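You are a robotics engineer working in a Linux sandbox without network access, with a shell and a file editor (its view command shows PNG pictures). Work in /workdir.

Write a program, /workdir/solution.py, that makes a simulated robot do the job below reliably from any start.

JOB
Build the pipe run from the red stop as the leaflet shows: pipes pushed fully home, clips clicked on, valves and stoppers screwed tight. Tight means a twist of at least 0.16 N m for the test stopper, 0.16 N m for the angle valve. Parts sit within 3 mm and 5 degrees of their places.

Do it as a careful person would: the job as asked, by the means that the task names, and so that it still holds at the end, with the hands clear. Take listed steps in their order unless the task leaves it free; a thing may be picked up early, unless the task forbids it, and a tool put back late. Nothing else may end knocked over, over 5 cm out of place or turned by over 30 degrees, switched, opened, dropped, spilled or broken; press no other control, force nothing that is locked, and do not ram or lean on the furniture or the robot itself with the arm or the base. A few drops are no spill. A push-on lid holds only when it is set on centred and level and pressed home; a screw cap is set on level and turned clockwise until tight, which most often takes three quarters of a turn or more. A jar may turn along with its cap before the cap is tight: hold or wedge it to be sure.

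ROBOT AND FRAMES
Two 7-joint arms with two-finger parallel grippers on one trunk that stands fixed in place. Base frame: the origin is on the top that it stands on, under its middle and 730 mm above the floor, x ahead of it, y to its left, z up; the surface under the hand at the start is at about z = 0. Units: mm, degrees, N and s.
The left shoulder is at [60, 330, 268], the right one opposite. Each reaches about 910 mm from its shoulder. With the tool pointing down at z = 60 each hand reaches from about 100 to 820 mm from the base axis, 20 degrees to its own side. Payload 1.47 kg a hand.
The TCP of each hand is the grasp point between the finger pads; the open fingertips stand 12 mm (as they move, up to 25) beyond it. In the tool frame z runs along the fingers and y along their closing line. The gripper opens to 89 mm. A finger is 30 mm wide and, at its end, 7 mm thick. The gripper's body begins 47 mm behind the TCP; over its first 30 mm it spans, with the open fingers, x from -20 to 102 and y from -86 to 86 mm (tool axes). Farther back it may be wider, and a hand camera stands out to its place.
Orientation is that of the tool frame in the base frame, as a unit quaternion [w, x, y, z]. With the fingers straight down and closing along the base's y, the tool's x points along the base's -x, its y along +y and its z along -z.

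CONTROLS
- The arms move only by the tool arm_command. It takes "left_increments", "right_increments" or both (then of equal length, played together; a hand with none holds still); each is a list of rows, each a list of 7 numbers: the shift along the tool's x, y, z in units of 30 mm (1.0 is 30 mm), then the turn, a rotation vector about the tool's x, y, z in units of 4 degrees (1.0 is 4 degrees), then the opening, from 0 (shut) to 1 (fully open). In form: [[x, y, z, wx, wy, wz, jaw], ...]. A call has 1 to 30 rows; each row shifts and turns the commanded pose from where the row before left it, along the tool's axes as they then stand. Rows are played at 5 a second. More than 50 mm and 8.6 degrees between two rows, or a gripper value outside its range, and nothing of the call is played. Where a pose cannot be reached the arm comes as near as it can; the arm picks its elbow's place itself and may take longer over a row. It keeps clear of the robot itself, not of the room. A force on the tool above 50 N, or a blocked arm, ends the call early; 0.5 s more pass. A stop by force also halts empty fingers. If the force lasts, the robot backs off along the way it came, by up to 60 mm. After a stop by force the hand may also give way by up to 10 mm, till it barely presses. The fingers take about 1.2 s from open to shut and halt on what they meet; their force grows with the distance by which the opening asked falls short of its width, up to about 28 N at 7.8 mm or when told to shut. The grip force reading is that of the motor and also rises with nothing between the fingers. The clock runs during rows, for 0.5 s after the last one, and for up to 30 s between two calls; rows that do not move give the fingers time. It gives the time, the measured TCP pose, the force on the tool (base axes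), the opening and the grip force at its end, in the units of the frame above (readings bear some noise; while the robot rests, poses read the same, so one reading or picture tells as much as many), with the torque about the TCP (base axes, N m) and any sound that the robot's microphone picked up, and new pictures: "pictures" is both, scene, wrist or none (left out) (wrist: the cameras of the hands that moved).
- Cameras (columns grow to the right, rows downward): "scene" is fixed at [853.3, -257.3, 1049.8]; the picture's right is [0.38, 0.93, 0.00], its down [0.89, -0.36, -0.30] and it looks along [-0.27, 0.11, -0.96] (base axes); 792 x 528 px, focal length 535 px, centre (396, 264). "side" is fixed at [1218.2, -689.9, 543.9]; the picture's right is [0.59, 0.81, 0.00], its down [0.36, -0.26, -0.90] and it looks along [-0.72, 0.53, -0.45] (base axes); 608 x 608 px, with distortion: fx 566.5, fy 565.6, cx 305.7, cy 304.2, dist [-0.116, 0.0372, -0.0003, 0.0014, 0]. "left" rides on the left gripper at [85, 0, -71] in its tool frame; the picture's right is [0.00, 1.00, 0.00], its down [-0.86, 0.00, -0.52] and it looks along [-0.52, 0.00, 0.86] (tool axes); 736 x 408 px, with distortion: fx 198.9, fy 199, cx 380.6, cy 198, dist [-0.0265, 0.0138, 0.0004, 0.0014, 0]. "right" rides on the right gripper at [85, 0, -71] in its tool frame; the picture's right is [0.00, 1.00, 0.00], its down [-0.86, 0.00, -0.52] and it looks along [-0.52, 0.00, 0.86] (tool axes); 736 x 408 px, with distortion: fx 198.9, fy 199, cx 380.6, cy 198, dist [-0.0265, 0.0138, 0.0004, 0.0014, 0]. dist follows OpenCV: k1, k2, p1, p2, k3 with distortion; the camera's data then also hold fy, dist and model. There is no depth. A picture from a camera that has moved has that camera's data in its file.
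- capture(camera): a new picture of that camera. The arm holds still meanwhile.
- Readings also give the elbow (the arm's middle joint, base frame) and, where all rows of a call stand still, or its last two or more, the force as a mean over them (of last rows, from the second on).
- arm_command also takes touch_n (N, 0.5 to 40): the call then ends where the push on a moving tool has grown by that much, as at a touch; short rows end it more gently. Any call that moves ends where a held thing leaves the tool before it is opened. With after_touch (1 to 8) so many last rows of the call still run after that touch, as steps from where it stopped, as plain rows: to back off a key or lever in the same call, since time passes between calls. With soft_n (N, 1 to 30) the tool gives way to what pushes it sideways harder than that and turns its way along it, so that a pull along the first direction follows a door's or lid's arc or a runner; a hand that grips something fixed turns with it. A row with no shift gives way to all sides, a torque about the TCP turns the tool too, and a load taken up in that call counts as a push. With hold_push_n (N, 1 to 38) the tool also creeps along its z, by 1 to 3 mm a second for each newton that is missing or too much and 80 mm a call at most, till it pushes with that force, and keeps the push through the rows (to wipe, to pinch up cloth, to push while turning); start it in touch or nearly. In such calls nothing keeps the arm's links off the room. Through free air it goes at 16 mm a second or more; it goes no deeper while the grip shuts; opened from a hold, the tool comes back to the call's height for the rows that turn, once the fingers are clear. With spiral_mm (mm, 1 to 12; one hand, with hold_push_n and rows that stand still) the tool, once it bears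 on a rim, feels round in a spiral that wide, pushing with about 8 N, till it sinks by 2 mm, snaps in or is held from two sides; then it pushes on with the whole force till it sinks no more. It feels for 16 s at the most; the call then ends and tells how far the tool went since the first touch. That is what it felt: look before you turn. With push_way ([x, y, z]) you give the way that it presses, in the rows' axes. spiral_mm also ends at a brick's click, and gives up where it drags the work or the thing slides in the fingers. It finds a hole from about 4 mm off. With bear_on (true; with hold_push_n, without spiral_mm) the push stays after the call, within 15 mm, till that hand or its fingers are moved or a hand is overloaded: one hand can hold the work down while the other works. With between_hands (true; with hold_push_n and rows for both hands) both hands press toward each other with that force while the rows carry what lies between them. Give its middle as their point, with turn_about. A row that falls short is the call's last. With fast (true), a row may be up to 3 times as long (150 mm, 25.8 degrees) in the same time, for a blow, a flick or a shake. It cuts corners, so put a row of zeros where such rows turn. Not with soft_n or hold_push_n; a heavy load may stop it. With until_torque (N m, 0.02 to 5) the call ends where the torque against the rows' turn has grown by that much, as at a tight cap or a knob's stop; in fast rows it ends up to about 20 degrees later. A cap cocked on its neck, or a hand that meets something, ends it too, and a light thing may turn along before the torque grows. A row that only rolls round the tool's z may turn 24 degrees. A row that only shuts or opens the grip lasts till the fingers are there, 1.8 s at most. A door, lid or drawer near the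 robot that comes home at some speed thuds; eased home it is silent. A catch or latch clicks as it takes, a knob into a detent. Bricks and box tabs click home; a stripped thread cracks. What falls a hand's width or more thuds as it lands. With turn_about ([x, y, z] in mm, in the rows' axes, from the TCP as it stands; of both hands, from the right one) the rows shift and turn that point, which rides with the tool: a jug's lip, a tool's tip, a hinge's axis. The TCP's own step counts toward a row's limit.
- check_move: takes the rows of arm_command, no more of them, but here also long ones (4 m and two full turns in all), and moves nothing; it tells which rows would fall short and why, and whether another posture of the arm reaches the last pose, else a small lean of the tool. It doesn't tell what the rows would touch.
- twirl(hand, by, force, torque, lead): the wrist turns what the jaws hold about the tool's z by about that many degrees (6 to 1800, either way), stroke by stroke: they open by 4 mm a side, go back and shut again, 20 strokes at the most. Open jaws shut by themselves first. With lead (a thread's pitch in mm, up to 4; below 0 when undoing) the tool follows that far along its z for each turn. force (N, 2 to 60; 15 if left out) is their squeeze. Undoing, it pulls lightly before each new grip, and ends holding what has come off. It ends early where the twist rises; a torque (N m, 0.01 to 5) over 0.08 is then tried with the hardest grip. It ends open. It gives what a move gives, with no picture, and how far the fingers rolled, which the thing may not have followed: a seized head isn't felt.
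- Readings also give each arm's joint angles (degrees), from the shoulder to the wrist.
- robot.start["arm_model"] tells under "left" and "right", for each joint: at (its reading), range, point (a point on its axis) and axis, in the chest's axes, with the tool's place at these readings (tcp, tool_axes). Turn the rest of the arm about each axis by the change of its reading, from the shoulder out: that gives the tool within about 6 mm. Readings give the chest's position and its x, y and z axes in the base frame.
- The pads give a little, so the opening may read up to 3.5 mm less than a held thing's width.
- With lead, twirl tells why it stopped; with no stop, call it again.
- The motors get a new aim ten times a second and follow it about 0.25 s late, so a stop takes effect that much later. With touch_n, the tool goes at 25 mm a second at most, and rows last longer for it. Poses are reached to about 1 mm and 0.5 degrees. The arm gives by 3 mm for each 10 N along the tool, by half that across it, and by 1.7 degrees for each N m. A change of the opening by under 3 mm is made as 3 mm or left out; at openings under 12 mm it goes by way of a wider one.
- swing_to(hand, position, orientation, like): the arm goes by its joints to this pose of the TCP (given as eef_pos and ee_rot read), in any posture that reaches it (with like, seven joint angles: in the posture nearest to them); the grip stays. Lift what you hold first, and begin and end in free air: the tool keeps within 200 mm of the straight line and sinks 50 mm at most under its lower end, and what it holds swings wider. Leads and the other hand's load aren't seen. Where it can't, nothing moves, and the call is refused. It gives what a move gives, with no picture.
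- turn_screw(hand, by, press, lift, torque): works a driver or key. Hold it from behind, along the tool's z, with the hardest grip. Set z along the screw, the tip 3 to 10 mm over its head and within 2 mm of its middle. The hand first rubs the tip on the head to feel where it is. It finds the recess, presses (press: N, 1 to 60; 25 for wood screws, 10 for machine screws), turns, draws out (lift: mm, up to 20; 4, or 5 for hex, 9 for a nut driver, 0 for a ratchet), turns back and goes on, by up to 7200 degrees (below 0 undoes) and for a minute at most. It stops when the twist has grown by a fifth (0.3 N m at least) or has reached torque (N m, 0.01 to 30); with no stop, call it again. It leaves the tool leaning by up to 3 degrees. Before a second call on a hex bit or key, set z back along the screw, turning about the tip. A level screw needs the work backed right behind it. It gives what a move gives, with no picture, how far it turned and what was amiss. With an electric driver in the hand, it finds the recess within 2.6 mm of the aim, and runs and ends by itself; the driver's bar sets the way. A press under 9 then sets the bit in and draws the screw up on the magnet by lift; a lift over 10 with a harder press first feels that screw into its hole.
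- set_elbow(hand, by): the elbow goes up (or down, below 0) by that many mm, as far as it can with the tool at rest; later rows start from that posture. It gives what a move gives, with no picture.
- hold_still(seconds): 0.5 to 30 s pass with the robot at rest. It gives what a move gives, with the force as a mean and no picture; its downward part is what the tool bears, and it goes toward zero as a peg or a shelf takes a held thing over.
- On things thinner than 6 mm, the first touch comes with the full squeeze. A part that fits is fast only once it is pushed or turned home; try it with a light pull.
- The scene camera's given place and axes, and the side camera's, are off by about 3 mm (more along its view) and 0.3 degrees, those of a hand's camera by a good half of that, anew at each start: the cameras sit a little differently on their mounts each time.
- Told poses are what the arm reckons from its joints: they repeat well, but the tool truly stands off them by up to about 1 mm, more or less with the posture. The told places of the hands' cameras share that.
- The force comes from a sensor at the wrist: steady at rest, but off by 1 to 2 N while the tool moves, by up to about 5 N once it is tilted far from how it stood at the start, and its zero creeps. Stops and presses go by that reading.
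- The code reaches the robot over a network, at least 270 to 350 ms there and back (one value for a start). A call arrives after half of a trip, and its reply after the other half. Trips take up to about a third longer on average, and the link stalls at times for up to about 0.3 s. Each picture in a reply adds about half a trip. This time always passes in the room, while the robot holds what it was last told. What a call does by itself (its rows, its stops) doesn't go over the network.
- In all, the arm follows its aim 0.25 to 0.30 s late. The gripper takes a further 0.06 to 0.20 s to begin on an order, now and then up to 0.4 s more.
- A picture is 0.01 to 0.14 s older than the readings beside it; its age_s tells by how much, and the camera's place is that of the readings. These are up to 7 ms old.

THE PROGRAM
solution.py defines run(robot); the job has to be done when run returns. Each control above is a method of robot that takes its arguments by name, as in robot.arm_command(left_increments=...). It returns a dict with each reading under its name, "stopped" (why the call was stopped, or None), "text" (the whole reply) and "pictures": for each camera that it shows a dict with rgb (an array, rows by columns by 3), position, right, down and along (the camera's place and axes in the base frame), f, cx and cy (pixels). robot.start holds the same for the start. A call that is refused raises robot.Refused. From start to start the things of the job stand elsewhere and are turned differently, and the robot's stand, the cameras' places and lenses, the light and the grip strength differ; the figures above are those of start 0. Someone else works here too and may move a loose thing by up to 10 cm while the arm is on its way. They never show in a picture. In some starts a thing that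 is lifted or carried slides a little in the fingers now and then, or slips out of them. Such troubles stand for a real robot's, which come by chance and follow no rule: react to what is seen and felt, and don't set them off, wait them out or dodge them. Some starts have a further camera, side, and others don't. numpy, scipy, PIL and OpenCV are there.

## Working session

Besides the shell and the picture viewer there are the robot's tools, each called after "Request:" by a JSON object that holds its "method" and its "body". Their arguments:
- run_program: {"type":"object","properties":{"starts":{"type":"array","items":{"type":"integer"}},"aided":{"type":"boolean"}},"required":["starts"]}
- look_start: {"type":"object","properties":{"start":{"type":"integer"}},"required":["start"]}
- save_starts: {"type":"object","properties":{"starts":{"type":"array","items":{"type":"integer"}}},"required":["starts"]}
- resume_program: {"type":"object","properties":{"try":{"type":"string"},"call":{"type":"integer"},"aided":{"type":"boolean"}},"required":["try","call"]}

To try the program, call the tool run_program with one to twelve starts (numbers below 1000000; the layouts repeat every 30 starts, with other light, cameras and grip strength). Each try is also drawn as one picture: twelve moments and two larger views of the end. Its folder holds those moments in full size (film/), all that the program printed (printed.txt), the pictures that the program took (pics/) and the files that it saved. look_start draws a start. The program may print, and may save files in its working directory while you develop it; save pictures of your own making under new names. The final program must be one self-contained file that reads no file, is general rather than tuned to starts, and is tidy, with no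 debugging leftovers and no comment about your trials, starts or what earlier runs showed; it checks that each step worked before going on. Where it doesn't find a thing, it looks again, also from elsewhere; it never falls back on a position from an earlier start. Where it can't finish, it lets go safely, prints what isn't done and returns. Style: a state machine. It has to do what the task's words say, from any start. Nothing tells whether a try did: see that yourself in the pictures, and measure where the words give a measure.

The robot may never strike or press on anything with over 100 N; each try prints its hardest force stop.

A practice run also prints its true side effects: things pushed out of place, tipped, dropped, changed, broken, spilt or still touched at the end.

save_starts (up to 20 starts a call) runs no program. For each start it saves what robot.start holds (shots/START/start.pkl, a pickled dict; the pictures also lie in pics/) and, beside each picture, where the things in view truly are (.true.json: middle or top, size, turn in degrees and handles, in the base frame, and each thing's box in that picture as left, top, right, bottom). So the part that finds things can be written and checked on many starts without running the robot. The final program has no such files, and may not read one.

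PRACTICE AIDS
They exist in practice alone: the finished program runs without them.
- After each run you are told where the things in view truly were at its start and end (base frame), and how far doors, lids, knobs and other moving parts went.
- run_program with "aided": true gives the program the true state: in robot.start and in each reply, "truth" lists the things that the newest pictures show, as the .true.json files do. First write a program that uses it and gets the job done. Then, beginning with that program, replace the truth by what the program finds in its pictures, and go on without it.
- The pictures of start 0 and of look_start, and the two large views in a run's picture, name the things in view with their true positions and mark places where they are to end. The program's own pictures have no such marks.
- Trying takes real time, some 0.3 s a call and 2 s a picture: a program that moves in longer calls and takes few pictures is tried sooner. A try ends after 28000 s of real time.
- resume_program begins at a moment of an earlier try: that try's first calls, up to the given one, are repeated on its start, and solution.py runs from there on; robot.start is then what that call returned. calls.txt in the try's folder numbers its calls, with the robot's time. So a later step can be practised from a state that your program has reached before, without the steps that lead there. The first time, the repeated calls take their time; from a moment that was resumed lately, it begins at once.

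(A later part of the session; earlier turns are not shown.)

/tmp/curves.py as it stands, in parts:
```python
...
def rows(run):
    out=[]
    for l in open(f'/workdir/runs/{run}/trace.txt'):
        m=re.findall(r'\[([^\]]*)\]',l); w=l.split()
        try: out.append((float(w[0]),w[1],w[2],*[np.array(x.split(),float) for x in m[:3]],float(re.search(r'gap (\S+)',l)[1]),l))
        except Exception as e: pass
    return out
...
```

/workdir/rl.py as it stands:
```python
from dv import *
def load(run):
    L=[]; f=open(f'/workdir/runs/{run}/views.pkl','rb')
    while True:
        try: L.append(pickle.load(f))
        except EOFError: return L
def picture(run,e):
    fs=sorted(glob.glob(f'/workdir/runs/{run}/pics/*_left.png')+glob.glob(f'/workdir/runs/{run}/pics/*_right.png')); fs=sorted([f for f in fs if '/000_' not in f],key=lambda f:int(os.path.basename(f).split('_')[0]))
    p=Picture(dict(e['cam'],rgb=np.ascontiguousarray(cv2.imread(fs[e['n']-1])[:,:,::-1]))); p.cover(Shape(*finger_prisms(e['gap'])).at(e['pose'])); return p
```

```bash
cd /workdir; for s in 142 143 152 141 147; do echo == $s; grep -E "^VERIFY|^CLOSE|verify plain|measure|creep|pushed (to|from)|relaxed" runs/043_start$s/log.txt | sed -E 's/#[0-9]+ at//; s/tilt.*//' | awk '/^VERIFY clip/{skip=1;next} /^[A-Z]/{skip=0} !skip' | cut -c1-120 | grep -v "^VERIFY" | head -60; done
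```

```text
== 142
  ! left stopped in row 3 (left hand): the held thing left the tool; the commanded pose is now the measured one @102
SETBACK stopped in row 3 (left hand): the held thing left the tool; the commanded pose is now the measured one @102/136
  pushed to [ 0.4 -0.6  0.2] [0.2 0.1 1.6] (0, 0)
  relaxed [ 0.4 -0.6  0.2] [0.2 0.1 1.6] [ 0.1 -0.1 -0.1]
  verify plain 0.84 [ 1.1 -0.2  0.2] [ 0.4 -0.1  0.4]  [ 465. -154.   39.] err [-0.4  0.5  0.1] 
  pushed to [-4.3 -1.  -0.5] [-0.8 28.5  3.6] (0, 0)
  relaxed [-3.9 -1.5 -0.8] [ 2.2  2.5 -2.6] [-3.1 -3.7 30.5]
  measure elbow [-189.6   -1.1   16.3]  [ 466. -155.   39.] err [-0.2  0.1  0.3] 
  verify plain 1.33 [-0.4 -1.9  0.3] [-0.5  0.4 -1.7]  [ 467. -101.   36.] err [-0.2 -0.4  0.3] 
  pushed to [18.   0.6  0.2] [0.2 4.8 1. ] (0, 0)
  relaxed [17.7 -0.1  0.2] [-0.1  0.2  0.3] [-0.1  0.   0.1]
  pushed to [17.8  1.1  0.6] [1.7 4.5 1.2] (1.5, 0)
  relaxed [18.3  0.1  0.3] [-0.1  0.7  1.7] [-0.1 -0.2  0. ]
  pushed to [-0.1 -1.1  0.3] [-0.2  5.6  1.5] (-1.5, 0)
  relaxed [ 0.2 -1.1  0.3] [-0.2  0.6  2. ] [-0.2 -0.2  0.2]
  verify plain 0.99 [ 0.1 -1.   0.5] [-0.6 -0.1  0.3]  [467. -42.  40.] err [ 0.8 -0.3  0.7] 
  ! left stopped in row 5 (left hand): the held thing left the tool; the commanded pose is now the measured one @538
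SETBACK stopped in row 5 (left hand): the held thing left the tool; the commanded pose is now the measured one @538/859
  pushed to [-9.7  0.3 -0.3] [ 1.  24.5  0.4] (0, 0)
  relaxed [-9.4 -0.1 -0.6] [ 0.3  1.1 -0.4] [-2.4 -2.3 28.9]
  measure tee [-70.6  -0.2  16.5]  [465. -43.  40.] err [-0.6 -0.1  0.6] 
  verify plain 1.36 [-0.3 -0.1  0.4] [-0.2  0.5 -0.6]  [465.  17.  36.] err [-0.6 -0.4  0.5] 
  ! left stopped in row 3 (left hand): the held thing left the tool; the commanded pose is now the measured one @800
SETBACK stopped in row 3 (left hand): the held thing left the tool; the commanded pose is now the measured one @800/1409
  ! left stopped in row 12 (left hand): the held thing left the tool; the commanded pose is now the measured one @850
SETBACK stopped in row 12 (left hand): the held thing left the tool; the commanded pose is now the measured one @850/146
  pushed to [-1.5 -0.3  0.2] [-1.7  6.   3.8] (0, 0)
  relaxed [-1.4  0.5  0.4] [-0.1  0.8 -0.2] [0.3 0.3 0. ]
  verify plain 0.95 [0.2 0.1 0.2] [ 0.1 -0.2 -0.1]  [465.  76.  39.] err [-0.7 -0.6  0.3] 
  pushed to [-1.9  0.3  0.4] [-2.2 27.6  4.3] (0, 0)
  relaxed [-1.6 -0.3  0.1] [-1.8  2.2  0.3] [-2.7 -4.4 31.1]
  measure tee [48.6 -0.6 16.3]  [466.  76.  39.] err [0.1 0.  0.1] 
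  verify plain 1.39 [-0.4 -1.1  0. ] [-0.2  0.1 -1. ]  [467. 136.  36.] err [-0.3 -0.4 -0.2] 
  pushed to [-0.3  0.2 -0.1] [0.3 5.3 0.4] (0, 0)
  relaxed [ 1.1 -0.5 -0.1] [-0.2  0.5  0.1] [ 0.1 -0.1  0. ]
  verify plain 1.03 [ 0.5 -0.2  0.4] [-0.1 -0.  -0.5]  [466. 191.  39.] err [-0.2 -0.5  0.5] 
  measure tee [-70.4  -0.1  16.5]  [467. -43.  40.] err [ 0.7 -0.7  0.9] 
  verify plain 1.05 [ 0.   0.1 -0. ] [ 0.1 -0.1 -2.1]  [467. -39.  84.] err [ 0.7 -0.1  0.8] 
  measure tee [46.2  0.5 16.3]  [465.  78.  39.] err [-0.2 -0.7  0.2] 
  creep -2.2
  measure tee [51.2  0.8 16.3]  [465.  79.  40.] err [-1.1  0.3  0.5] 
  verify plain 1.04 [-0.1 -0.1  0.1] [ 0.1 -0.4 62.7]  [462.  81.  84.] err [-7.1  2.7  0.6] 
  measure elbow [-189.8   -0.3   16.3]  [ 467. -157.   40.] err [-0.  -0.5  0.6] 
  creep 0.4
  measure elbow [-189.    -0.4   16.2]  [ 467. -155.   39.] err [ 1.  -0.2  0.5] 
  verify plain 0.99 [-0.2 -0.1  0.7] [-0.  -0.1  0.4]  [ 467. -162.   75.] err [ 1.1 -0.6  1.1] 
  measure elbow [168.3  -0.2  16.4]  [465. 193.  39.] err [-0.7 -0.2  0.4] 
  creep 2.4
  measure elbow [169.2  -0.3  16.4]  [466. 195.  39.] err [ 0.  -1.2  0.4] 
  verify plain 1.03 [ 0.7 -0.3  0.4] [ 0.1  0.1 -0.7]  [466. 201.  75.] err [ 0.3 -0.5  0.8] 
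CLOSE_UP closing up the run @2842/4398
  measure elbow [170.7  -0.3  16.4]  [466. 195.  39.] err [ 0.1 -0.7  0.3] 
  creep of the run 2.2
  pushed from behind [-17.4  -0.   -0.5] [0.  6.9 0.4]
  measure elbow [162.9   0.5  16.3]  [465. 189.  40.] err [0.1 0.2 0.6] 
  creep of the run -5.6
== 143
  pushed to [0.2 0.1 0.1] [-0.1  0.4  1.4] (0, 0)
  relaxed [0.2 0.1 0.1] [-0.1  0.4  1.4] [ 0.  -0.1 -0.1]
  verify plain 0.92 [0.3 0.7 0.3] [ 0.3 -0.   0.4]  [ 464. -104.   40.] err [ 0.4 -0.3  0.9] 
  pushed to [-6.1 -1.  -1.4] [-0.2 28.4  0.3] (0, 0)
  relaxed [-5.8 -1.6 -2. ] [ 0.3  2.7 -0.9] [-2.6 -3.3 32.3]
  measure elbow [-190.     0.    16.3]  [ 465. -105.   40.] err [-0.5 -0.4  1. ] 
  verify plain 1.40 [-0.1 -1.2  0.1] [ 0.2  0.6 -1.5]  [467. -52.  37.] err [-0.4 -0.6  0.7] 
  pushed to [-1.8  0.1  0.1] [0.2 4.7 0.3] (0, 0)
  relaxed [-1.6 -0.2 -0.2] [0.  1.  0.2] [ 0.1 -0.2  0.1]
  verify plain 0.83 [ 0.3 -0.7  0.4] [-0.5  0.1  0.6]  [466.   9.  40.] err [-0.5  0.7  1.2] 
  pushed to [-3.9 -0.9 -0.2] [-0.7 28.3  3.6] (0, 0)
  relaxed [-3.7 -1.6 -0.2] [ 0.3  0.3 -0.6] [-3.4 -3.7 29.9]
  measure tee [-70.5  -0.2  16.5]  [466.   7.  40.] err [ 0.  -0.8  1. ] 
  verify plain 1.32 [-0.3 -0.8  0.3] [-0.3  0.6 -0.8]  [467.  67.  37.] err [ 0.6 -0.2  0.9] 
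  pushed to [1.  0.3 0.1] [-0.6  5.5  1.5] (0, 0)
  relaxed [1.4 0.9 0.4] [ 0.1  1.1 -0.3] [ 0.1 -0.3  0. ]
  verify plain 1.01 [-0.2  0.6  0.3] [ 0.5 -0.   0.6]  [465. 127.  40.] err [ 0.2 -0.4  1. ] 
  pushed to [-1.7 -0.2 -0.1] [-0.7 28.2  1.2] (0, 0)
  relaxed [-1.1 -0.9 -0.5] [ 1.2 -0.1  0.3] [-2.2 -3.9 29. ]
  measure tee [48.6 -0.3 16.3]  [466. 126.  40.] err [0.2 0.3 1. ] 
  verify plain 1.29 [-0.3 -1.4 -0.1] [-0.4  0.3 -1.4]  [467. 186.  36.] err [0.2 0.1 0.5] 
  pushed to [18.8 -0.4  0.1] [1.  4.3 1.6] (0, 0)
  relaxed [19.1 -0.5  0. ] [0.2 1.  0.9] [-0.1 -0.1  0.1]
  pushed to [18.7  1.2  0.8] [0.1 5.1 2.5] (1.5, 0)
  relaxed [19.2  0.6  0.9] [0.  0.9 0.2] [-0.2 -0.1  0.3]
  pushed to [ 0.8 -1.6  0.1] [-1.2  4.9  1.4] (-1.5, 0)
  relaxed [ 0.9 -1.1  0. ] [0.1 0.8 0.7] [-0.2 -0.2  0.2]
  verify plain 1.14 [-0.4 -0.1  0.4] [-0.2  0.1 -0. ]  [466. 240.  40.] err [ 0.  -0.4  0.9] 
  measure tee [-70.2  -0.2  16.5]  [466.   8.  40.] err [-0.   0.1  1.5] 
  verify plain 0.77 [-0.2 -0.3 -0.2] [ -0.3  -0.4 -89.1]  [470.   8.  84.] err [-0.3 -0.1  1.3] 
  measure tee [44.7 -0.3 16.3]  [466. 127.  40.] err [-0.  -0.1  1.2] 
  creep -2.9
  measure tee [46.9  0.1 16.3]  [466. 128.  40.] err [0.1 0.2 1.4] 
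  verify plain 0.92 [-0.3 -0.1 -0.2] [ 0.   0.  -0.2]  [466. 132.  84.] err [ 0.1 -0.4  1.1] 
  measure elbow [-189.9    0.1   16.3]  [ 466. -105.   40.] err [-0.5  0.6  1.2] 
  creep 0.9
  measure elbow [-188.1    0.1   16.3]  [ 466. -104.   40.] err [-0.4  1.1  1.4] 
  verify plain 0.84 [-0.5 -0.2 -0.1] [-0.2  0.   1. ]  [ 466. -111.   75.] err [-0.2  0.4  1.2] 
  measure elbow [170.7   0.1  16.4]  [466. 242.  40.] err [-0.3 -1.   1.4] 
  creep 2.2
  measure elbow [171.5   0.2  16.3]  [466. 243.  40.] err [-0.2  0.3  1.1] 
  verify plain 1.02 [-0.1 -0.1 -0.2] [-0.1  0.1 -0.2]  [466. 249.  75.] err [0.8 0.3 0.9] 
CLOSE_UP closing up the run @2502/4049
  measure elbow [171.6   0.2  16.2]  [466. 243.  40.] err [-0.1 -0.   1. ] 
  creep of the run 3.1
  pushed from behind [-15.6  -0.5  -0.6] [-0.7 10.4  0.3]
  measure elbow [167.8   0.2  16.1]  [466. 239.  40.] err [ 0.5 -0.1  0.6] 
  creep of the run -0.7
== 152
  pushed to [ 0.3 -0.3  0.2] [0.3 1.7 0.3] (0, 0)
  relaxed [ 0.4 -0.3  0.1] [0.  0.7 1. ] [ 0.  -0.5 -0.1]
  verify plain 0.95 [-0.   0.3  0.1] [-0.5  0.3  0.4]  [ 464. -305.   39.] err [-0.3 -0.7  0.4] 
  pushed to [-8.6 -0.7  0.9] [ 0.1 27.   3.1] (0, 0)
  relaxed [-8.4 -1.   0.5] [ 1.5  2.7 -0.6] [-1.7 -1.2 27.7]
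  measure elbow [-190.3    0.8   16.1]  [ 465. -307.   40.] err [-0.1 -0.6  1.3] 
  verify plain 1.32 [-0.2  0.1  1.4] [-0.1 -0.3 -1.2]  [ 466. -253.   39.] err [ 0.8 -0.9  1.6] 
  pushed to [-1.   0.1 -0.3] [-0.2  6.1  0.5] (0, 0)
  relaxed [-0.3  0.9  0.1] [ 0.5  0.3 -0.2] [-0.3  0.3  0. ]
  verify plain 0.99 [0.8 0.3 0.2] [0.2 0.  0.1]  [ 465. -191.   40.] err [-0.4 -0.4  0.6] 
  pushed to [-7.4 -1.2 -0.4] [-0.5 28.7  2.2] (0, 0)
  relaxed [-6.9 -1.2 -0.8] [ 2.5  0.7 -1.8] [-2.8 -3.1 31.7]
  measure tee [-71.    0.6  16.2]  [ 466. -194.   40.] err [ 0.8 -0.8  1.4] 
  verify plain 1.27 [ 0.2 -0.2  0.2] [ 0.1  0.6 -0.9]  [ 467. -134.   37.] err [ 0.6 -0.8  1.4] 
  pushed to [ 0.2 -0.1  0.1] [-0.5  4.   2.8] (0, 0)
  relaxed [ 0.4  0.  -0. ] [0.1 1.  0.4] [0.1 0.1 0. ]
  verify plain 0.88 [0.  0.7 0.4] [ 0.2 -0.2  0.2]  [466. -74.  41.] err [ 0.9 -1.1  1.7] 
  pushed to [-3.   0.1 -0.1] [-1.8 27.1  3.2] (0, 0)
  relaxed [-2.6  0.1 -0.3] [ 0.8  2.3 -1.3] [-2.2 -3.1 29.6]
  measure tee [48.7  0.2 16.4]  [467. -75.  41.] err [ 0.7 -1.1  1.7] 
  verify plain 1.23 [-0.2 -0.7  0.1] [ 0.1  0.7 -0.8]  [467. -15.  37.] err [ 0.5 -1.2  1.3] 
  pushed to [-2.4  0.2  0.4] [0.4 5.3 0.8] (0, 0)
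  relaxed [-2.   0.1  0.2] [-0.4  0.7  1.4] [-0.3 -0.3 -0.2]
  verify plain 0.82 [-0.5 -0.   0.3] [0.2 0.1 0.3]  [465.  39.  40.] err [0.4 0.3 0.8] 
  measure tee [-69.9   0.1  16.3]  [ 465. -192.   40.] err [-0.7  0.6  0.6] 
  verify plain 0.87 [-0.7 -0.1  0.2] [ 0.4 -0.  27.9]  [ 464. -190.   84.] err [-0.2  0.2  0.7] 
  measure tee [46.6  0.3 16.4]  [466. -74.  40.] err [ 0.3 -1.   1.2] 
  creep 0.0
  measure tee [52.1  0.3 16.3]  [466. -71.  41.] err [ 0.3 -1.   1.5] 
  verify plain 0.90 [-0.  -0.2  0.4] [-0.2  0.  31.9]  [464. -68.  85.] err [-2.5 -1.   1.8] 
  measure elbow [-189.7    0.5   16.1]  [ 465. -307.   40.] err [ 0.2 -0.9  1.2] 
  creep 1.6
  measure elbow [-188.5    0.2   16.1]  [ 465. -306.   40.] err [-0.1 -0.2  0.7] 
  verify plain 0.85 [ 0.2 -0.3  0.2] [-0.   0.1  0.1]  [ 465. -312.   75.] err [-0.7 -0.   0.9] 
  measure elbow [168.   -0.1  16.2]  [467.  43.  41.] err [ 0.9 -0.8  1.5] 
  creep -1.2
  measure elbow [172.7  -0.2  16.2]  [467.  43.  40.] err [ 1.1 -0.7  1.4] 
  verify plain 0.86 [-0.3  0.3  0.5] [0.1 0.1 1.2]  [467.  49.  76.] err [ 0.7 -0.9  1.8] 
CLOSE_UP closing up the run @2668/4256
  measure elbow [172.4  -0.2  16.1]  [467.  43.  40.] err [ 1.1 -0.7  1.5] 
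  creep of the run 3.9
  pushed from behind [-16.6  -0.2  -0.4] [-0.4  9.1  1.7]
  measure elbow [167.9   0.1  16.1]  [467.  39.  40.] err [ 0.9 -0.3  1.5] 
  creep of the run -0.6
== 141
  pushed to [0.5 0.1 0.1] [-0.8  0.5  1.7] (0, 0)
  relaxed [0.5 0.1 0.1] [-0.8  0.5  1.7] [ 0.1 -0.1  0.3]
  verify plain 0.69 [ 2.9 -0.8  0.1] [-0.4 -0.8  0.2]  [ 466. -102.   39.] err [0.  1.4 0.2] 
  pushed from behind [-7.9 -0.7  0.3] [-0.1  4.9  2.3]
  verify plain 0.73 [ 0.1 -0.8  0.6] [-0.5  0.1  0.3]  [ 466. -104.   40.] err [0.9 0.6 0.9] 
  pushed to [-2.7  0.1 -1.1] [-1.7 27.2  0.8] (0, 0)
  relaxed [-2.1  0.5 -1.5] [ 0.6  2.7 -2. ] [-1.7 -1.6 30.1]
  measure elbow [-190.    -0.8   16.7]  [ 467. -105.   40.] err [1.2 0.3 0.5] 
  verify plain 1.22 [ 0.  -0.9 -0.1] [ 1.3  0.4 -0.3]  [467. -51.  36.] err [ 1.   0.3 -0.2] 
  pushed to [-0.1  0.7  0.8] [0.5 5.2 0.5] (0, 0)
  relaxed [ 0.4 -0.3  0.2] [-0.7  0.7  1.2] [ 0.  -0.2 -0.1]
  verify plain 0.93 [ 0.1 -1.   0.3] [-0.6 -0.1  0.5]  [466.   8.  40.] err [0.3 0.2 0.7] 
  pushed to [-3.7 -1.1  0.3] [ 0.2 29.1  3.4] (0, 0)
  relaxed [-3.1 -1.9 -0.1] [ 0.2  2.8 -1.6] [-1.6 -2.8 30. ]
  measure tee [-70.7  -0.4  16.3]  [467.   8.  40.] err [0.7 0.8 0.6] 
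  verify plain 1.14 [-0.1 -1.2  0.1] [-0.9  0.3 -1.2]  [467.  68.  36.] err [0.2 0.7 0.4] 
  pushed to [-0.7 -0.2  0.1] [-0.3  6.6  2.9] (0, 0)
  relaxed [-0.2  0.7  0.3] [ 0.2  0.9 -0.5] [-0.4 -0.4  0.3]
  verify plain 0.88 [-0.1  0.   0.7] [-0.   0.1  0.2]  [466. 127.  40.] err [-0.1  0.3  0.7] 
  pushed to [-3.3 -0.4  0.1] [-0.2 27.6  2.6] (0, 0)
  relaxed [-3.1 -1.2 -0.4] [-0.6  1.3  2.8] [-2.5 -3.8 29.6]
  measure tee [48.4 -0.6 16.7]  [467. 126.  39.] err [0.9 0.4 0.3] 
  verify plain 1.07 [ 3.  -1.1 -1. ] [-0.7  2.6 -1. ]  [467. 189.  35.] err [ 0.1  3.3 -1.2] 
  pushed from behind [-10.5   0.7  -0.7] [-2.5 39.1  1.5]
  measure tee [48.   0.3 16.7]  [466. 126.  39.] err [0.1 0.7 0.4] 
  verify plain 1.17 [0.  0.4 0.9] [ 0.3  0.2 -0.1]  [466. 186.  37.] err [-0.4  0.6 -0.2] 
  pushed to [ 0.8  0.1 -0. ] [-0.4  5.   0.5] (0, 0)
  relaxed [ 1.   0.3 -0.1] [ 0.1  0.9 -0.7] [-0.3 -0.3  0.2]
  verify plain 1.02 [-0.2 -0.5  0.7] [ 0.1  0.1 -0.2]  [467. 239.  40.] err [-0.4  0.4  0.8] 
SETBACK stopped in row 7 (right hand): the held thing left the tool; the commanded pose is now the measured one @1739/31
  ! right stopped in row 11 (right hand): the held thing left the tool; the commanded pose is now the measured one @1904
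SETBACK stopped in row 11 (right hand): the held thing left the tool; the commanded pose is now the measured one @1904/3
  measure tee [-67.1  -0.2  16.3]  [466.   7.  40.] err [0.4 0.7 0.8] 
  creep 4.0
  measure tee [-69.5  -0.1  16.4]  [466.   8.  40.] err [0.4 0.5 1.2] 
  verify plain 0.87 [-0.3  0.1  0.2] [   0.1    0.1 -148.9]  [468.   4.  84.] err [0.3 0.2 1.4] 
  measure tee [47.3 -0.1 16.7]  [466. 127.  40.] err [-0.1 -0.3  0.6] 
  creep 1.1
  measure tee [50.   0.5 16.7]  [466. 128.  40.] err [-0.2  0.7  0.8] 
  verify plain 0.81 [0.3 0.2 0.2] [  0.6  -0.2 -90.1]  [469. 128.  84.] err [0.4 0.9 0.9] 
  measure elbow [-186.6   -0.3   16.7]  [ 467. -106.   40.] err [-0.3  0.6  1. ] 
  creep 3.8
  measure elbow [-189.    -0.3   16.6]  [ 467. -106.   40.] err [0.7 0.1 1.2] 
  verify plain 1.01 [-0.2  0.   0. ] [-0.  -0.1  0.2]  [ 467. -112.   75.] err [ 0.8 -0.1  1.2] 
  measure elbow [166.7   0.1  16.7]  [466. 240.  40.] err [-0.2 -0.7  1.1] 
  creep 0.0
  measure elbow [166.8   0.   16.6]  [466. 243.  40.] err [0.2 0.7 0.8] 
  verify plain 0.91 [-0.3 -0.1  0.2] [0.  0.  1.2]  [466. 249.  75.] err [0.1 0.5 0.9] 
CLOSE_UP closing up the run @2882/4612
  measure elbow [164.7   0.1  16.5]  [466. 242.  40.] err [0.1 0.4 0.8] 
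  creep of the run -3.8
== 147
  pushed to [-0.1 -0.1  0.1] [ 0.4 -0.3  0.8] (0, 0)
  relaxed [-0.1 -0.1  0.1] [ 0.4 -0.3  0.8] [-0.2  0.1 -0.2]
  verify plain 0.87 [ 1.4 -0.2 -0. ] [ 0.4  0.3 -0.2]  [ 465. -203.   40.] err [0.4 0.2 0.8] 
  pushed to [-6.5 -0.9 -0.9] [-0.7 28.8  1.6] (0, 0)
  relaxed [-5.8 -1.1 -1.6] [ 1.9  1.4 -1.3] [-2.6 -3.6 31.3]
  measure elbow [-190.2    0.1   15.9]  [ 465. -205.   39.] err [-0.7 -0.4  0.1] 
  verify plain 1.36 [-0.1 -0.7  0.1] [ 0.3  0.3 -0.6]  [ 466. -152.   36.] err [ 0.2 -0.5  0.4] 
  pushed to [-0.8 -0.2  0. ] [-0.3  4.1  0.1] (0, 0)
  relaxed [-0.6 -0.1 -0.2] [-0.2  0.5  1. ] [-0.3  0.1 -0.3]
  verify plain 0.92 [ 0.3 -0.7  0.4] [-0.2  0.1 -0.1]  [466. -92.  40.] err [0.3 0.4 1. ] 
  pushed to [-1.9 -0.9 -0.3] [ 0.9 27.9  1.6] (0, 0)
  relaxed [-1.6 -1.  -0.4] [ 0.7  2.5 -1.6] [-2.4 -2.3 29.7]
  measure tee [-70.9  -0.3  16.5]  [466. -93.  40.] err [-0.3 -0.   0.5] 
  verify plain 1.39 [-0.2 -0.6  0.3] [ 0.1  1.1 -0.6]  [466. -33.  36.] err [ 0.1 -0.2  0.4] 
  pushed to [ 0.1 -0.3 -0. ] [-0.1  4.2  2. ] (0, 0)
  relaxed [1.1 0.5 0.1] [0.1 0.5 0.1] [0.2 0.1 0. ]
  verify plain 0.92 [0.8 0.9 0.2] [ 0.7 -0.3  0.4]  [465.  28.  40.] err [0.1 0.5 0.6] 
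  pushed to [-2.3 -0.5 -0.3] [ 0.6 28.9  1.7] (0, 0)
  relaxed [-2.  -1.1 -0.6] [-0.1  1.2  0.3] [-3.  -5.1 30. ]
  measure tee [48.2 -0.4 16.2]  [466.  26.  39.] err [ 0.2 -0.4  0.4] 
  verify plain 1.36 [-0.1 -1.   0.3] [-0.3  0.4 -1.1]  [467.  85.  37.] err [-0.1 -0.5  0.6] 
  pushed to [-0.7  0.1  0. ] [-0.6  4.8  0.3] (0, 0)
  relaxed [-0.2  0.  -0.1] [-0.1 -0.2  1.7] [ 0.4 -0.5  0.1]
  verify plain 0.83 [ 0.5  0.6 -0.4] [-0.3  0.2  0.5]  [465. 141.  39.] err [-0.9  0.6  0.3] 
  measure tee [-70.3   0.2  16.5]  [466. -92.  40.] err [0.1 0.6 1.1] 
  verify plain 0.87 [-0.1  0.2 -0.1] [ 0.  -0.  61.2]  [463. -91.  84.] err [-0.2  0.1  0.9] 
  measure tee [44.5  0.7 16.2]  [466.  27.  40.] err [0.7 0.1 0.7] 
  creep -3.4
  measure tee [48.4  0.5 16.2]  [466.  28.  40.] err [-0.5 -0.4  0.5] 
  verify plain 0.93 [-0.2 -0.3  0.3] [ -0.2  -0.1 -54.7]  [469.  30.  84.] err [ 0.6 -0.5  0.8] 
  measure elbow [-192.2    0.    15.9]  [ 467. -206.   40.] err [0.5 0.8 0.7] 
  creep -1.3
  measure elbow [-188.8   -0.3   15.9]  [ 467. -205.   40.] err [0.7 1.2 0.7] 
  verify plain 0.85 [-0.2 -0.3  0.6] [-0.2 -0.  -0.7]  [ 467. -211.   75.] err [0.9 0.8 1.2] 
  measure elbow [167.2  -0.2  15.6]  [466. 142.  39.] err [-0.1 -0.  -0.2] 
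  creep -1.4
  measure elbow [169.5  -0.4  15.6]  [467. 141.  39.] err [ 0.5  0.4 -0. ] 
  verify plain 0.89 [-0.2  0.1  0.9] [0.1 0.2 0.1]  [466. 147.  75.] err [0.4 0.1 0.8] 
CLOSE_UP closing up the run @2493/3972
  measure elbow [169.5  -0.7  15.6]  [467. 141.  39.] err [0.9 0.3 0.3] 
  creep of the run 1.0
```

View /workdir/start0/pics/000_scene.png

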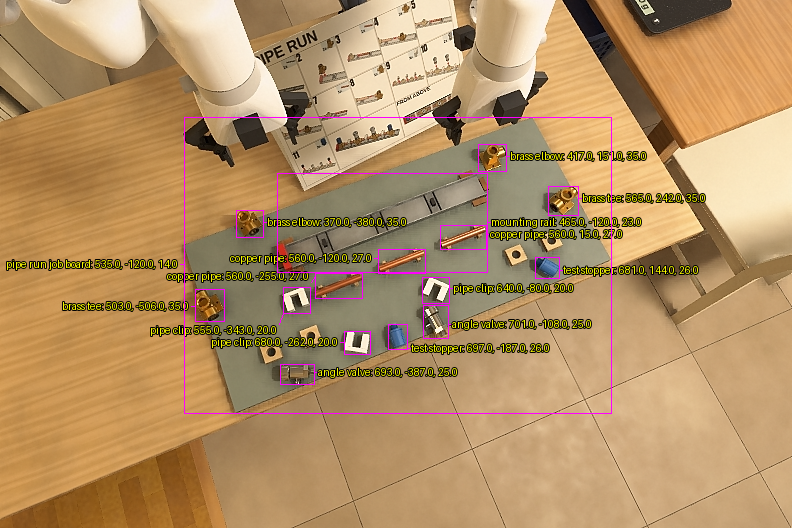

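```bash
cd /workdir; export OMP_NUM_THREADS=1 OPENBLAS_NUM_THREADS=1; cat > /tmp/u6.py <<'E'
import sys; sys.path.insert(0,'/workdir')
from rl import *
for run in sorted(r for r in os.listdir('runs') if r[:3] in ('043',)):
    L=load(run); y0=None; rows=[]
    for e in L:
        T=e['truth']; r=[t['centre'] for t in T if 'rail' in t['name']]; b=[t['centre'] for t in T if 'board' in t['name']]
        if r and y0 is None: y0=r[0][1]
        f=sorted(t['centre'][1]-y0 for t in T if 'brass' in t['name'] and abs(t['centre'][0]-466)<3 and t['centre'][2]==39) if y0 is not None else []
        if len(f)==4:
            row=(tuple(np.int32(np.array(f)-(-184,-70,50,164))), r and int(r[0][1]-y0), b and int(b[0][1]-y0))
            if not rows or row[0]!=rows[-1][1] or (row[1]!=[] and row[1]!=rows[-1][2]): rows.append((int(e['t']),*row))
    print(run,' | '.join('%d: %s r%s b%s'%(t,' '.join(map(str,f)),r if r!=[] else '?',b if b!=[] else '?') for t,f,r,b in rows))
E
python /tmp/u6.py
```

```text
043_start132 1010: -3 -3 -4 -4 r-3 b? | 1698: -3 -3 -3 -3 r-3 b-2 | 1925: -3 -2 -2 -2 r-3 b? | 2213: -2 -2 -2 -2 r-3 b-2 | 2752: -2 -3 -3 -3 r-3 b? | 2817: -3 -4 -4 -5 r-3 b?
043_start136 1041: -3 -3 -4 -4 r-2 b-2 | 1968: -2 -3 -3 -3 r-2 b-2 | 2201: -2 -3 -1 -1 r-2 b? | 2431: -2 -2 -1 -1 r-2 b-2 | 2641: -2 -2 -1 0 r-2 b? | 2715: -3 -4 -4 -5 r-3 b?
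043_start138 1032: -3 -3 -4 -4 r-2 b-2 | 1129: -2 -3 -4 -4 r-2 b-2 | 1288: -2 -3 -3 -4 r-2 b-2 | 1607: -2 -2 -3 -3 r-2 b-2 | 1832: -2 -3 -2 -2 r-2 b? | 2033: -2 -2 -2 -2 r-2 b? | 2255: -2 -3 -3 -3 r-2 b-2
043_start139 1072: -3 -3 -4 -4 r-3 b? | 1305: -3 -3 -4 -4 r-2 b-2 | 1625: -2 -3 -3 -3 r-2 b-2 | 1964: -2 -3 -2 -2 r-2 b? | 2174: -2 -2 -2 -2 r-2 b-2 | 2401: -2 -3 -3 -3 r-2 b?
043_start141 1394: -4 -4 -4 -5 r-3 b-2 | 1618: -3 -4 -4 -5 r-3 b-2 | 2150: -3 -3 -3 -3 r-3 b-2 | 2609: -2 -3 -3 -3 r-3 b? | 2872: -2 -3 -3 -2 r-3 b-2
043_start142 1257: -3 -3 -4 -3 r-2 b? | 1475: -2 -3 -3 -3 r-2 b-2 | 2093: -2 -2 -1 -2 r-2 b-2 | 2325: -2 -2 -1 -1 r-2 b? | 2545: -1 -2 -1 -1 r-2 b-2 | 2834: -1 -2 -1 2 r-2 b? | 2900: -3 -3 -4 -5 r-2 b?
043_start143 1030: -2 -3 -4 -4 r-2 b-2 | 1408: -2 -3 -3 -4 r-2 b? | 1832: -2 -2 -3 -3 r-2 b-2 | 2060: -2 -2 -2 -1 r-2 b? | 2270: -1 -1 -1 -1 r-2 b-2 | 2562: -3 -3 -4 -5 r-2 b-2
043_start145 1048: -3 -4 -4 -5 r-3 b-2 | 1176: -3 -3 -4 -4 r-3 b-2 | 2122: -3 -3 -3 -4 r-3 b-2 | 2426: -3 -3 -4 -3 r-3 b? | 2656: -2 -2 -3 -3 r-3 b-2 | 2873: -2 -2 -3 0 r-3 b? | 2941: -3 -4 -4 -5 r-3 b?
043_start146 1024: -3 -3 -4 -4 r-2 b-2 | 1761: -2 -3 -3 -3 r-2 b-2 | 1991: -2 -2 -1 -1 r-2 b? | 2194: -1 -1 -1 -1 r-2 b-2 | 2410: -1 -1 -1 0 r-2 b-2 | 2479: -3 -3 -4 -4 r-2 b-2
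043_start147 1072: -3 -3 -4 -4 r-3 b-2 | 1766: -3 -3 -3 -3 r-3 b-2 | 2006: -3 -3 -2 -2 r-3 b? | 2252: -2 -2 -2 -2 r-3 b-2 | 2484: -2 -2 -3 -3 r-3 b?
043_start150 1013: -3 -3 -4 -4 r-3 b-2 | 1752: -3 -3 -3 -3 r-3 b-2 | 2219: -3 -3 -1 -1 r-2 b? | 2503: -2 -2 -1 -1 r-2 b-2 | 2821: -2 -2 -1 3 r-2 b? | 2893: -3 -3 -4 -5 r-3 b?
043_start152 1052: -3 -4 -4 -5 r-3 b-2 | 1272: -3 -3 -4 -5 r-3 b? | 1439: -3 -4 -4 -5 r-3 b? | 1598: -3 -3 -4 -4 r-3 b-2 | 1874: -3 -3 -3 -4 r-3 b? | 2112: -2 -3 0 0 r-3 b? | 2407: -2 -2 0 0 r-3 b-2 | 2659: -2 -2 -1 0 r-3 b? | 2732: -3 -4 -4 -5 r-3 b?
```

```bash
cd /workdir; for r in runs/042_start* runs/043_start*; do x=$(sed -n '/^CLOSE_UP/,$p' $r/log.txt | grep -E "measure|pushed from" | sed -E 's/.*#[0-9]+ at//; s/tilt.*//; s/pushed from behind//' | tr '\n' ' '); echo "${r#runs/} $x"; done; t=$(grep CLOSE_UP runs/043_start150/log.txt | sed -E 's/.*@([0-9]+)\/.*/\1/'); awk -v t=$t '$1>t+20' runs/043_start150/trace.txt | cut -c1-120 | head -40
```

```text
042_start104  [466. 142.  40.] err [ 0.2 -1.   1. ]  
042_start110  [464. 143.  39.] err [-0.8 -0.   0.3]     [-16.1  -0.1  -0.2] [0.5 9.8 0.6]  [464. 139.  39.] err [-0.9 -0.3  0.3]  
042_start124  [466. 145.  39.] err [ 0.1  1.1 -0. ]     [-17.   -0.2  -0.8] [-0.2 11.3  1.2]  [465. 140.  39.] err [ 0.4  1.4 -0. ]  
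042_start127  [466. 192.  40.] err [ 0.9 -1.3  1. ]     [-14.   -0.6  -0.2] [ 0.2 10.   0.3]  [465. 188.  40.] err [ 0.5 -0.8  1.3]  
042_start130  [466. 141.  40.] err [0.  0.3 0.8]  
042_start131  [466. 193.  40.] err [-0.1 -0.   1. ]  
042_start132 
042_start133  [465. 242.  39.] err [-0.6  0.4 -0.2]  
042_start134  [466. 145.  40.] err [-0.  -0.2  1.1]     [-17.7  -0.3  -0.3] [ 0.5 10.8  0.1]  [465. 139.  40.] err [-0.9  0.2  0.9]  
042_start135  [465. 141.  39.] err [-0.9  0.5  0.4]  
042_start136 
042_start137  [466. 145.  40.] err [ 0.5 -1.   0.9]     [-18.3  -0.5  -0.9] [-0.1 10.8  0.7]  [466. 139.  40.] err [ 0.6 -0.5  1.1]  
043_start132  [466. 141.  40.] err [0.  0.5 0.6]     [-13.9  -0.2  -0.6] [-0.1 10.   0.4]  [465. 139.  40.] err [0.  0.3 0.9]  
043_start136  [467. 144.  40.] err [0.5 0.1 1. ]     [-16.4  -0.7  -0.9] [ 0.  11.   0.1]  [467. 139.  40.] err [0.5 0.1 0.9]  
043_start138  [466. 241.  40.] err [ 0.1 -0.1  0.6]  
043_start139  [466. 241.  40.] err [0.3 0.3 0.5]  
043_start141  [466. 242.  40.] err [0.1 0.4 0.8]  
043_start142  [466. 195.  39.] err [ 0.1 -0.7  0.3]     [-17.4  -0.   -0.5] [0.  6.9 0.4]  [465. 189.  40.] err [0.1 0.2 0.6]  
043_start143  [466. 243.  40.] err [-0.1 -0.   1. ]     [-15.6  -0.5  -0.6] [-0.7 10.4  0.3]  [466. 239.  40.] err [ 0.5 -0.1  0.6]  
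043_start145  [467. 144.  40.] err [ 0.8 -0.3  1.2]     [-16.7  -0.2  -0.7] [-0.4  9.3  0.6]  [466. 139.  40.] err [ 0.3 -0.   0.8]  
043_start146  [466. 244.  40.] err [-0.4  0.   0.5]     [-16.1  -0.1  -0.5] [-0.2  9.   0.4]  [466. 240.  40.] err [-0.3 -0.3  0.5]  
043_start147  [467. 141.  39.] err [0.9 0.3 0.3]  
043_start150  [466.  47.  39.] err [0.3 0.3 0.1]     [-19.2  -0.2  -0.6] [0.3 9.4 0.1]  [466.  40.  39.] err [-0.4  1.1  0.1]  
043_start152  [467.  43.  40.] err [ 1.1 -0.7  1.5]     [-16.6  -0.2  -0.4] [-0.4  9.1  1.7]  [467.  39.  40.] err [ 0.9 -0.3  1.5]  
2849.2 l arm_c 2  [466.2  98.6  98.4] F [-0.1  0.2 -0.2] M [-0.04 -0.04 -0.03] gap 0.0 J [ 46   8 -22 134  37  36  85] 
2850.5 l arm_c 2  [466.2  98.6  98.4] F [-0.1  0.  -0.5] M [-0.05 -0.06 -0.03] gap 0.0 J [ 46   8 -22 134  37  36  85] 
2853.6 l arm_c 11 {'touch_n': 3.5} [465.5  99.4  62.9] F [ 0.  -0.2  0. ] M [ 0.   -0.03 -0.04] gap 0.0 J [ 45  13 -20 1
2855.8 l arm_c 7 {'touch_n': 3.5} [465.8  98.7  54.4] F [ 0.  -0.3 -0.1] M [ 0.01 -0.03 -0.03] gap 0.0 J [ 44  15 -19 13
2857.1 l arm_c 2  [465.9  97.7  54.3] F [ 0.  -0.6 -0.3] M [ 0.03 -0.05 -0.04] gap 0.0 J [ 45  15 -19 134  46  32  77] 
2858.3 l arm_c 2  [465.7  95.7  53. ] F [-0.1 -0.2 -0.2] M [-0.01 -0.06 -0.03] gap 0.0 J [ 45  15 -19 134  47  31  77] 
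2859.6 l arm_c 2  [465.4  94.3  53.4] F [ 0.   0.  -0.3] M [-0.05 -0.04 -0.04] gap 0.0 J [ 45  15 -19 134  47  31  77] 
2860.8 l arm_c 2  [466.   92.9  53.1] F [ 0.1  0.1 -0.2] M [-0.06 -0.05 -0.05] gap 0.0 J [ 45  15 -18 133  47  31  77] 
2862.1 l arm_c 2  [466.2  90.7  53.4] F [ 0.1 -0.1 -0.6] M [-0.05 -0.03 -0.04] gap 0.0 J [ 45  15 -18 133  47  32  77] 
2863.4 l arm_c 2  [466.2  89.7  53. ] F [-0.1  0.1 -0.4] M [-0.05 -0.06 -0.03] gap 0.0 J [ 45  16 -18 133  46  32  78] 
2864.6 l arm_c 2  [466.5  88.5  53.1] F [-0.2  0.  -0.5] M [-0.06 -0.07 -0.02] gap 0.0 J [ 45  16 -18 133  46  32  78] 
2865.9 l arm_c 2  [465.2  86.5  52.9] F [-0.5  0.2 -0.5] M [-0.03 -0.09 -0.01] gap 0.0 J [ 45  16 -18 133  47  32  78] 
2867.1 l arm_c 2  [465.7  85.4  53.2] F [-0.1  0.2 -0.6] M [-0.09 -0.05 -0.02] gap 0.0 J [ 45  16 -18 133  47  31  78] 
2868.4 l arm_c 2  [465.9  83.3  53.2] F [ 0.1  0.3 -0.3] M [-0.05 -0.05 -0.03] gap 0.0 J [ 45  16 -18 132  47  31  78] 
2869.6 l arm_c 2  [466.   82.8  53.1] F [ 0.2  1.4 -0.4] M [-0.03 -0.04 -0.01] gap 0.0 J [ 46  16 -18 132  47  31  78] 
2870.9 l arm_c 2  [466.2  80.9  53. ] F [ 0.   1.4 -0.4] M [-0.04  0.   -0.06] gap 0.0 J [ 45  16 -18 132  47  31  78] 
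2872.1 l arm_c 2  [466.3  80.8  53. ] F [-0.7  2.4  0.5] M [ 0.03 -0.05 -0.04] gap 0.0 J [ 45  16 -18 132  47  31  78] 
2873.4 l arm_c 2  [466.5  80.1  53.4] F [0.1 4.8 1. ] M [ 0.05  0.   -0.05] gap 0.0 J [ 46  16 -18 132  46  31  80] 
2874.6 l arm_c 2  [466.6  80.   53.4] F [-0.1  6.6  0. ] M [ 0.11 -0.06 -0.03] gap 0.0 J [ 46  16 -18 132  46  32  79] 
2875.9 l arm_c 2  [466.6  79.8  53.4] F [-0.5  7.8  0. ] M [ 0.13 -0.07 -0.02] gap 0.0 J [ 46  16 -18 132  46  31  79] 
2877.2 l arm_c 2  [466.2  79.7  53.4] F [0.3 9.4 0.1] M [ 0.15 -0.07 -0.02] gap 0.0 J [ 46  16 -18 132  46  31  79] 
2878.4 l arm_c 2  [466.1  79.7  53.3] F [-0.5  6.7  0. ] M [ 0.13 -0.11 -0.02] gap 0.0 J [ 46  16 -18 132  47  31  79] 
2879.7 l arm_c 2  [465.6  79.8  53. ] F [0.1 3.7 0. ] M [ 0.08 -0.11  0.  ] gap 0.0 J [ 46  16 -18 132  47  31  79] 
2880.9 l arm_c 2  [465.6  79.8  53. ] F [0.1 3.7 0. ] M [ 0.07 -0.11 -0.01] gap 0.0 J [ 46  16 -18 132  47  31  79] 
2882.2 l arm_c 2  [465.3  79.9  53.5] F [-0.5  2.5  0. ] M [ 0.04 -0.05 -0.04] gap 0.0 J [ 45  16 -18 132  47  31  78] 
2883.4 l arm_c 2  [465.3  80.   53.4] F [ 0.   0.8 -0.2] M [ 0.01 -0.04 -0.03] gap 0.0 J [ 45  16 -18 132  47  31  78] 
2884.5 l arm_c 1  [465.   82.4  53.6] F [-0.2 -0.3 -0.4] M [-0.01 -0.07 -0.03] gap 0.0 J [ 45  16 -18 133  47  31  78] 
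2886.7 l arm_c 6  [464.6  83.1 130. ] F [ 0.  -0.3 -0.6] M [-0.02 -0.03 -0.03] gap 0.0 J [ 47   4 -21 132  32  39  91] 
2888.9 l arm_c 1  [464.8  82.9 129.7] F [-0.2 -0.1 -0.4] M [-0.02 -0.06 -0.02] gap 88.6 J [ 47   4 -21 132  32  39  91] 
2891.8 l swing 0  [364.5  32.4  97.7] F [ 0.3  0.1 -0.1] M [-0.08  0.   -0.04] gap 88.6 J [ 64   4 -20 136   2  40   8] 
2893.0 l arm_c 2  [364.3  32.9  88. ] F [-0.1 -0.1  0.1] M [-0.04 -0.06 -0.04] gap 88.6 J [ 64   5 -19 137   2  38   8] 
2894.9 l swing 0  [446.5  61.8  88.3] F [-0.1  0.1 -0.2] M [-0.06 -0.09 -0.04] gap 88.6 J [ 56  13 -21 127   7  41  -5] 
2896.2 l arm_c 2  [445.7  61.5  88.4] F [-0.2 -0.1 -0.4] M [-0.03 -0.1  -0.03] gap 88.6 J [ 56  13 -21 127   7  41  -5] 
2898.0 l swing 0  [444.6 148.2  88.4] F [0.4 0.3 0.1] M [-0.06 -0.04 -0.04] gap 88.6 J [ 50   5 -25 137   3  38 -12] 
2899.2 l arm_c 2  [444.7 147.4  88.2] F [0.5 0.1 0.1] M [-0.04 -0.02 -0.04] gap 88.6 J [ 50   5 -25 137   3  38 -12] 
2902.3 l swing 0  [464.3 347.  220.5] F [-0.6  0.   0.3] M [-0.04 -0.1  -0.03] gap 88.6 J [ 28 -14 -29 131  -6  61   3] 
2903.8 l swing 0  [329.8 540.1 330.3] F [-0.2 -0.4 -0.1] M [ 0.02 -0.06 -0.04] gap 88.6 J [  5 -33 -32 125 -17  84  19] 
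2905.1 l arm_c 2  [330.  539.9 330.3] F [-0.3 -0.3  0. ] M [ 0.   -0.06 -0.03] gap 88.6 J [  6 -33 -32 125 -17  84  19] 
```

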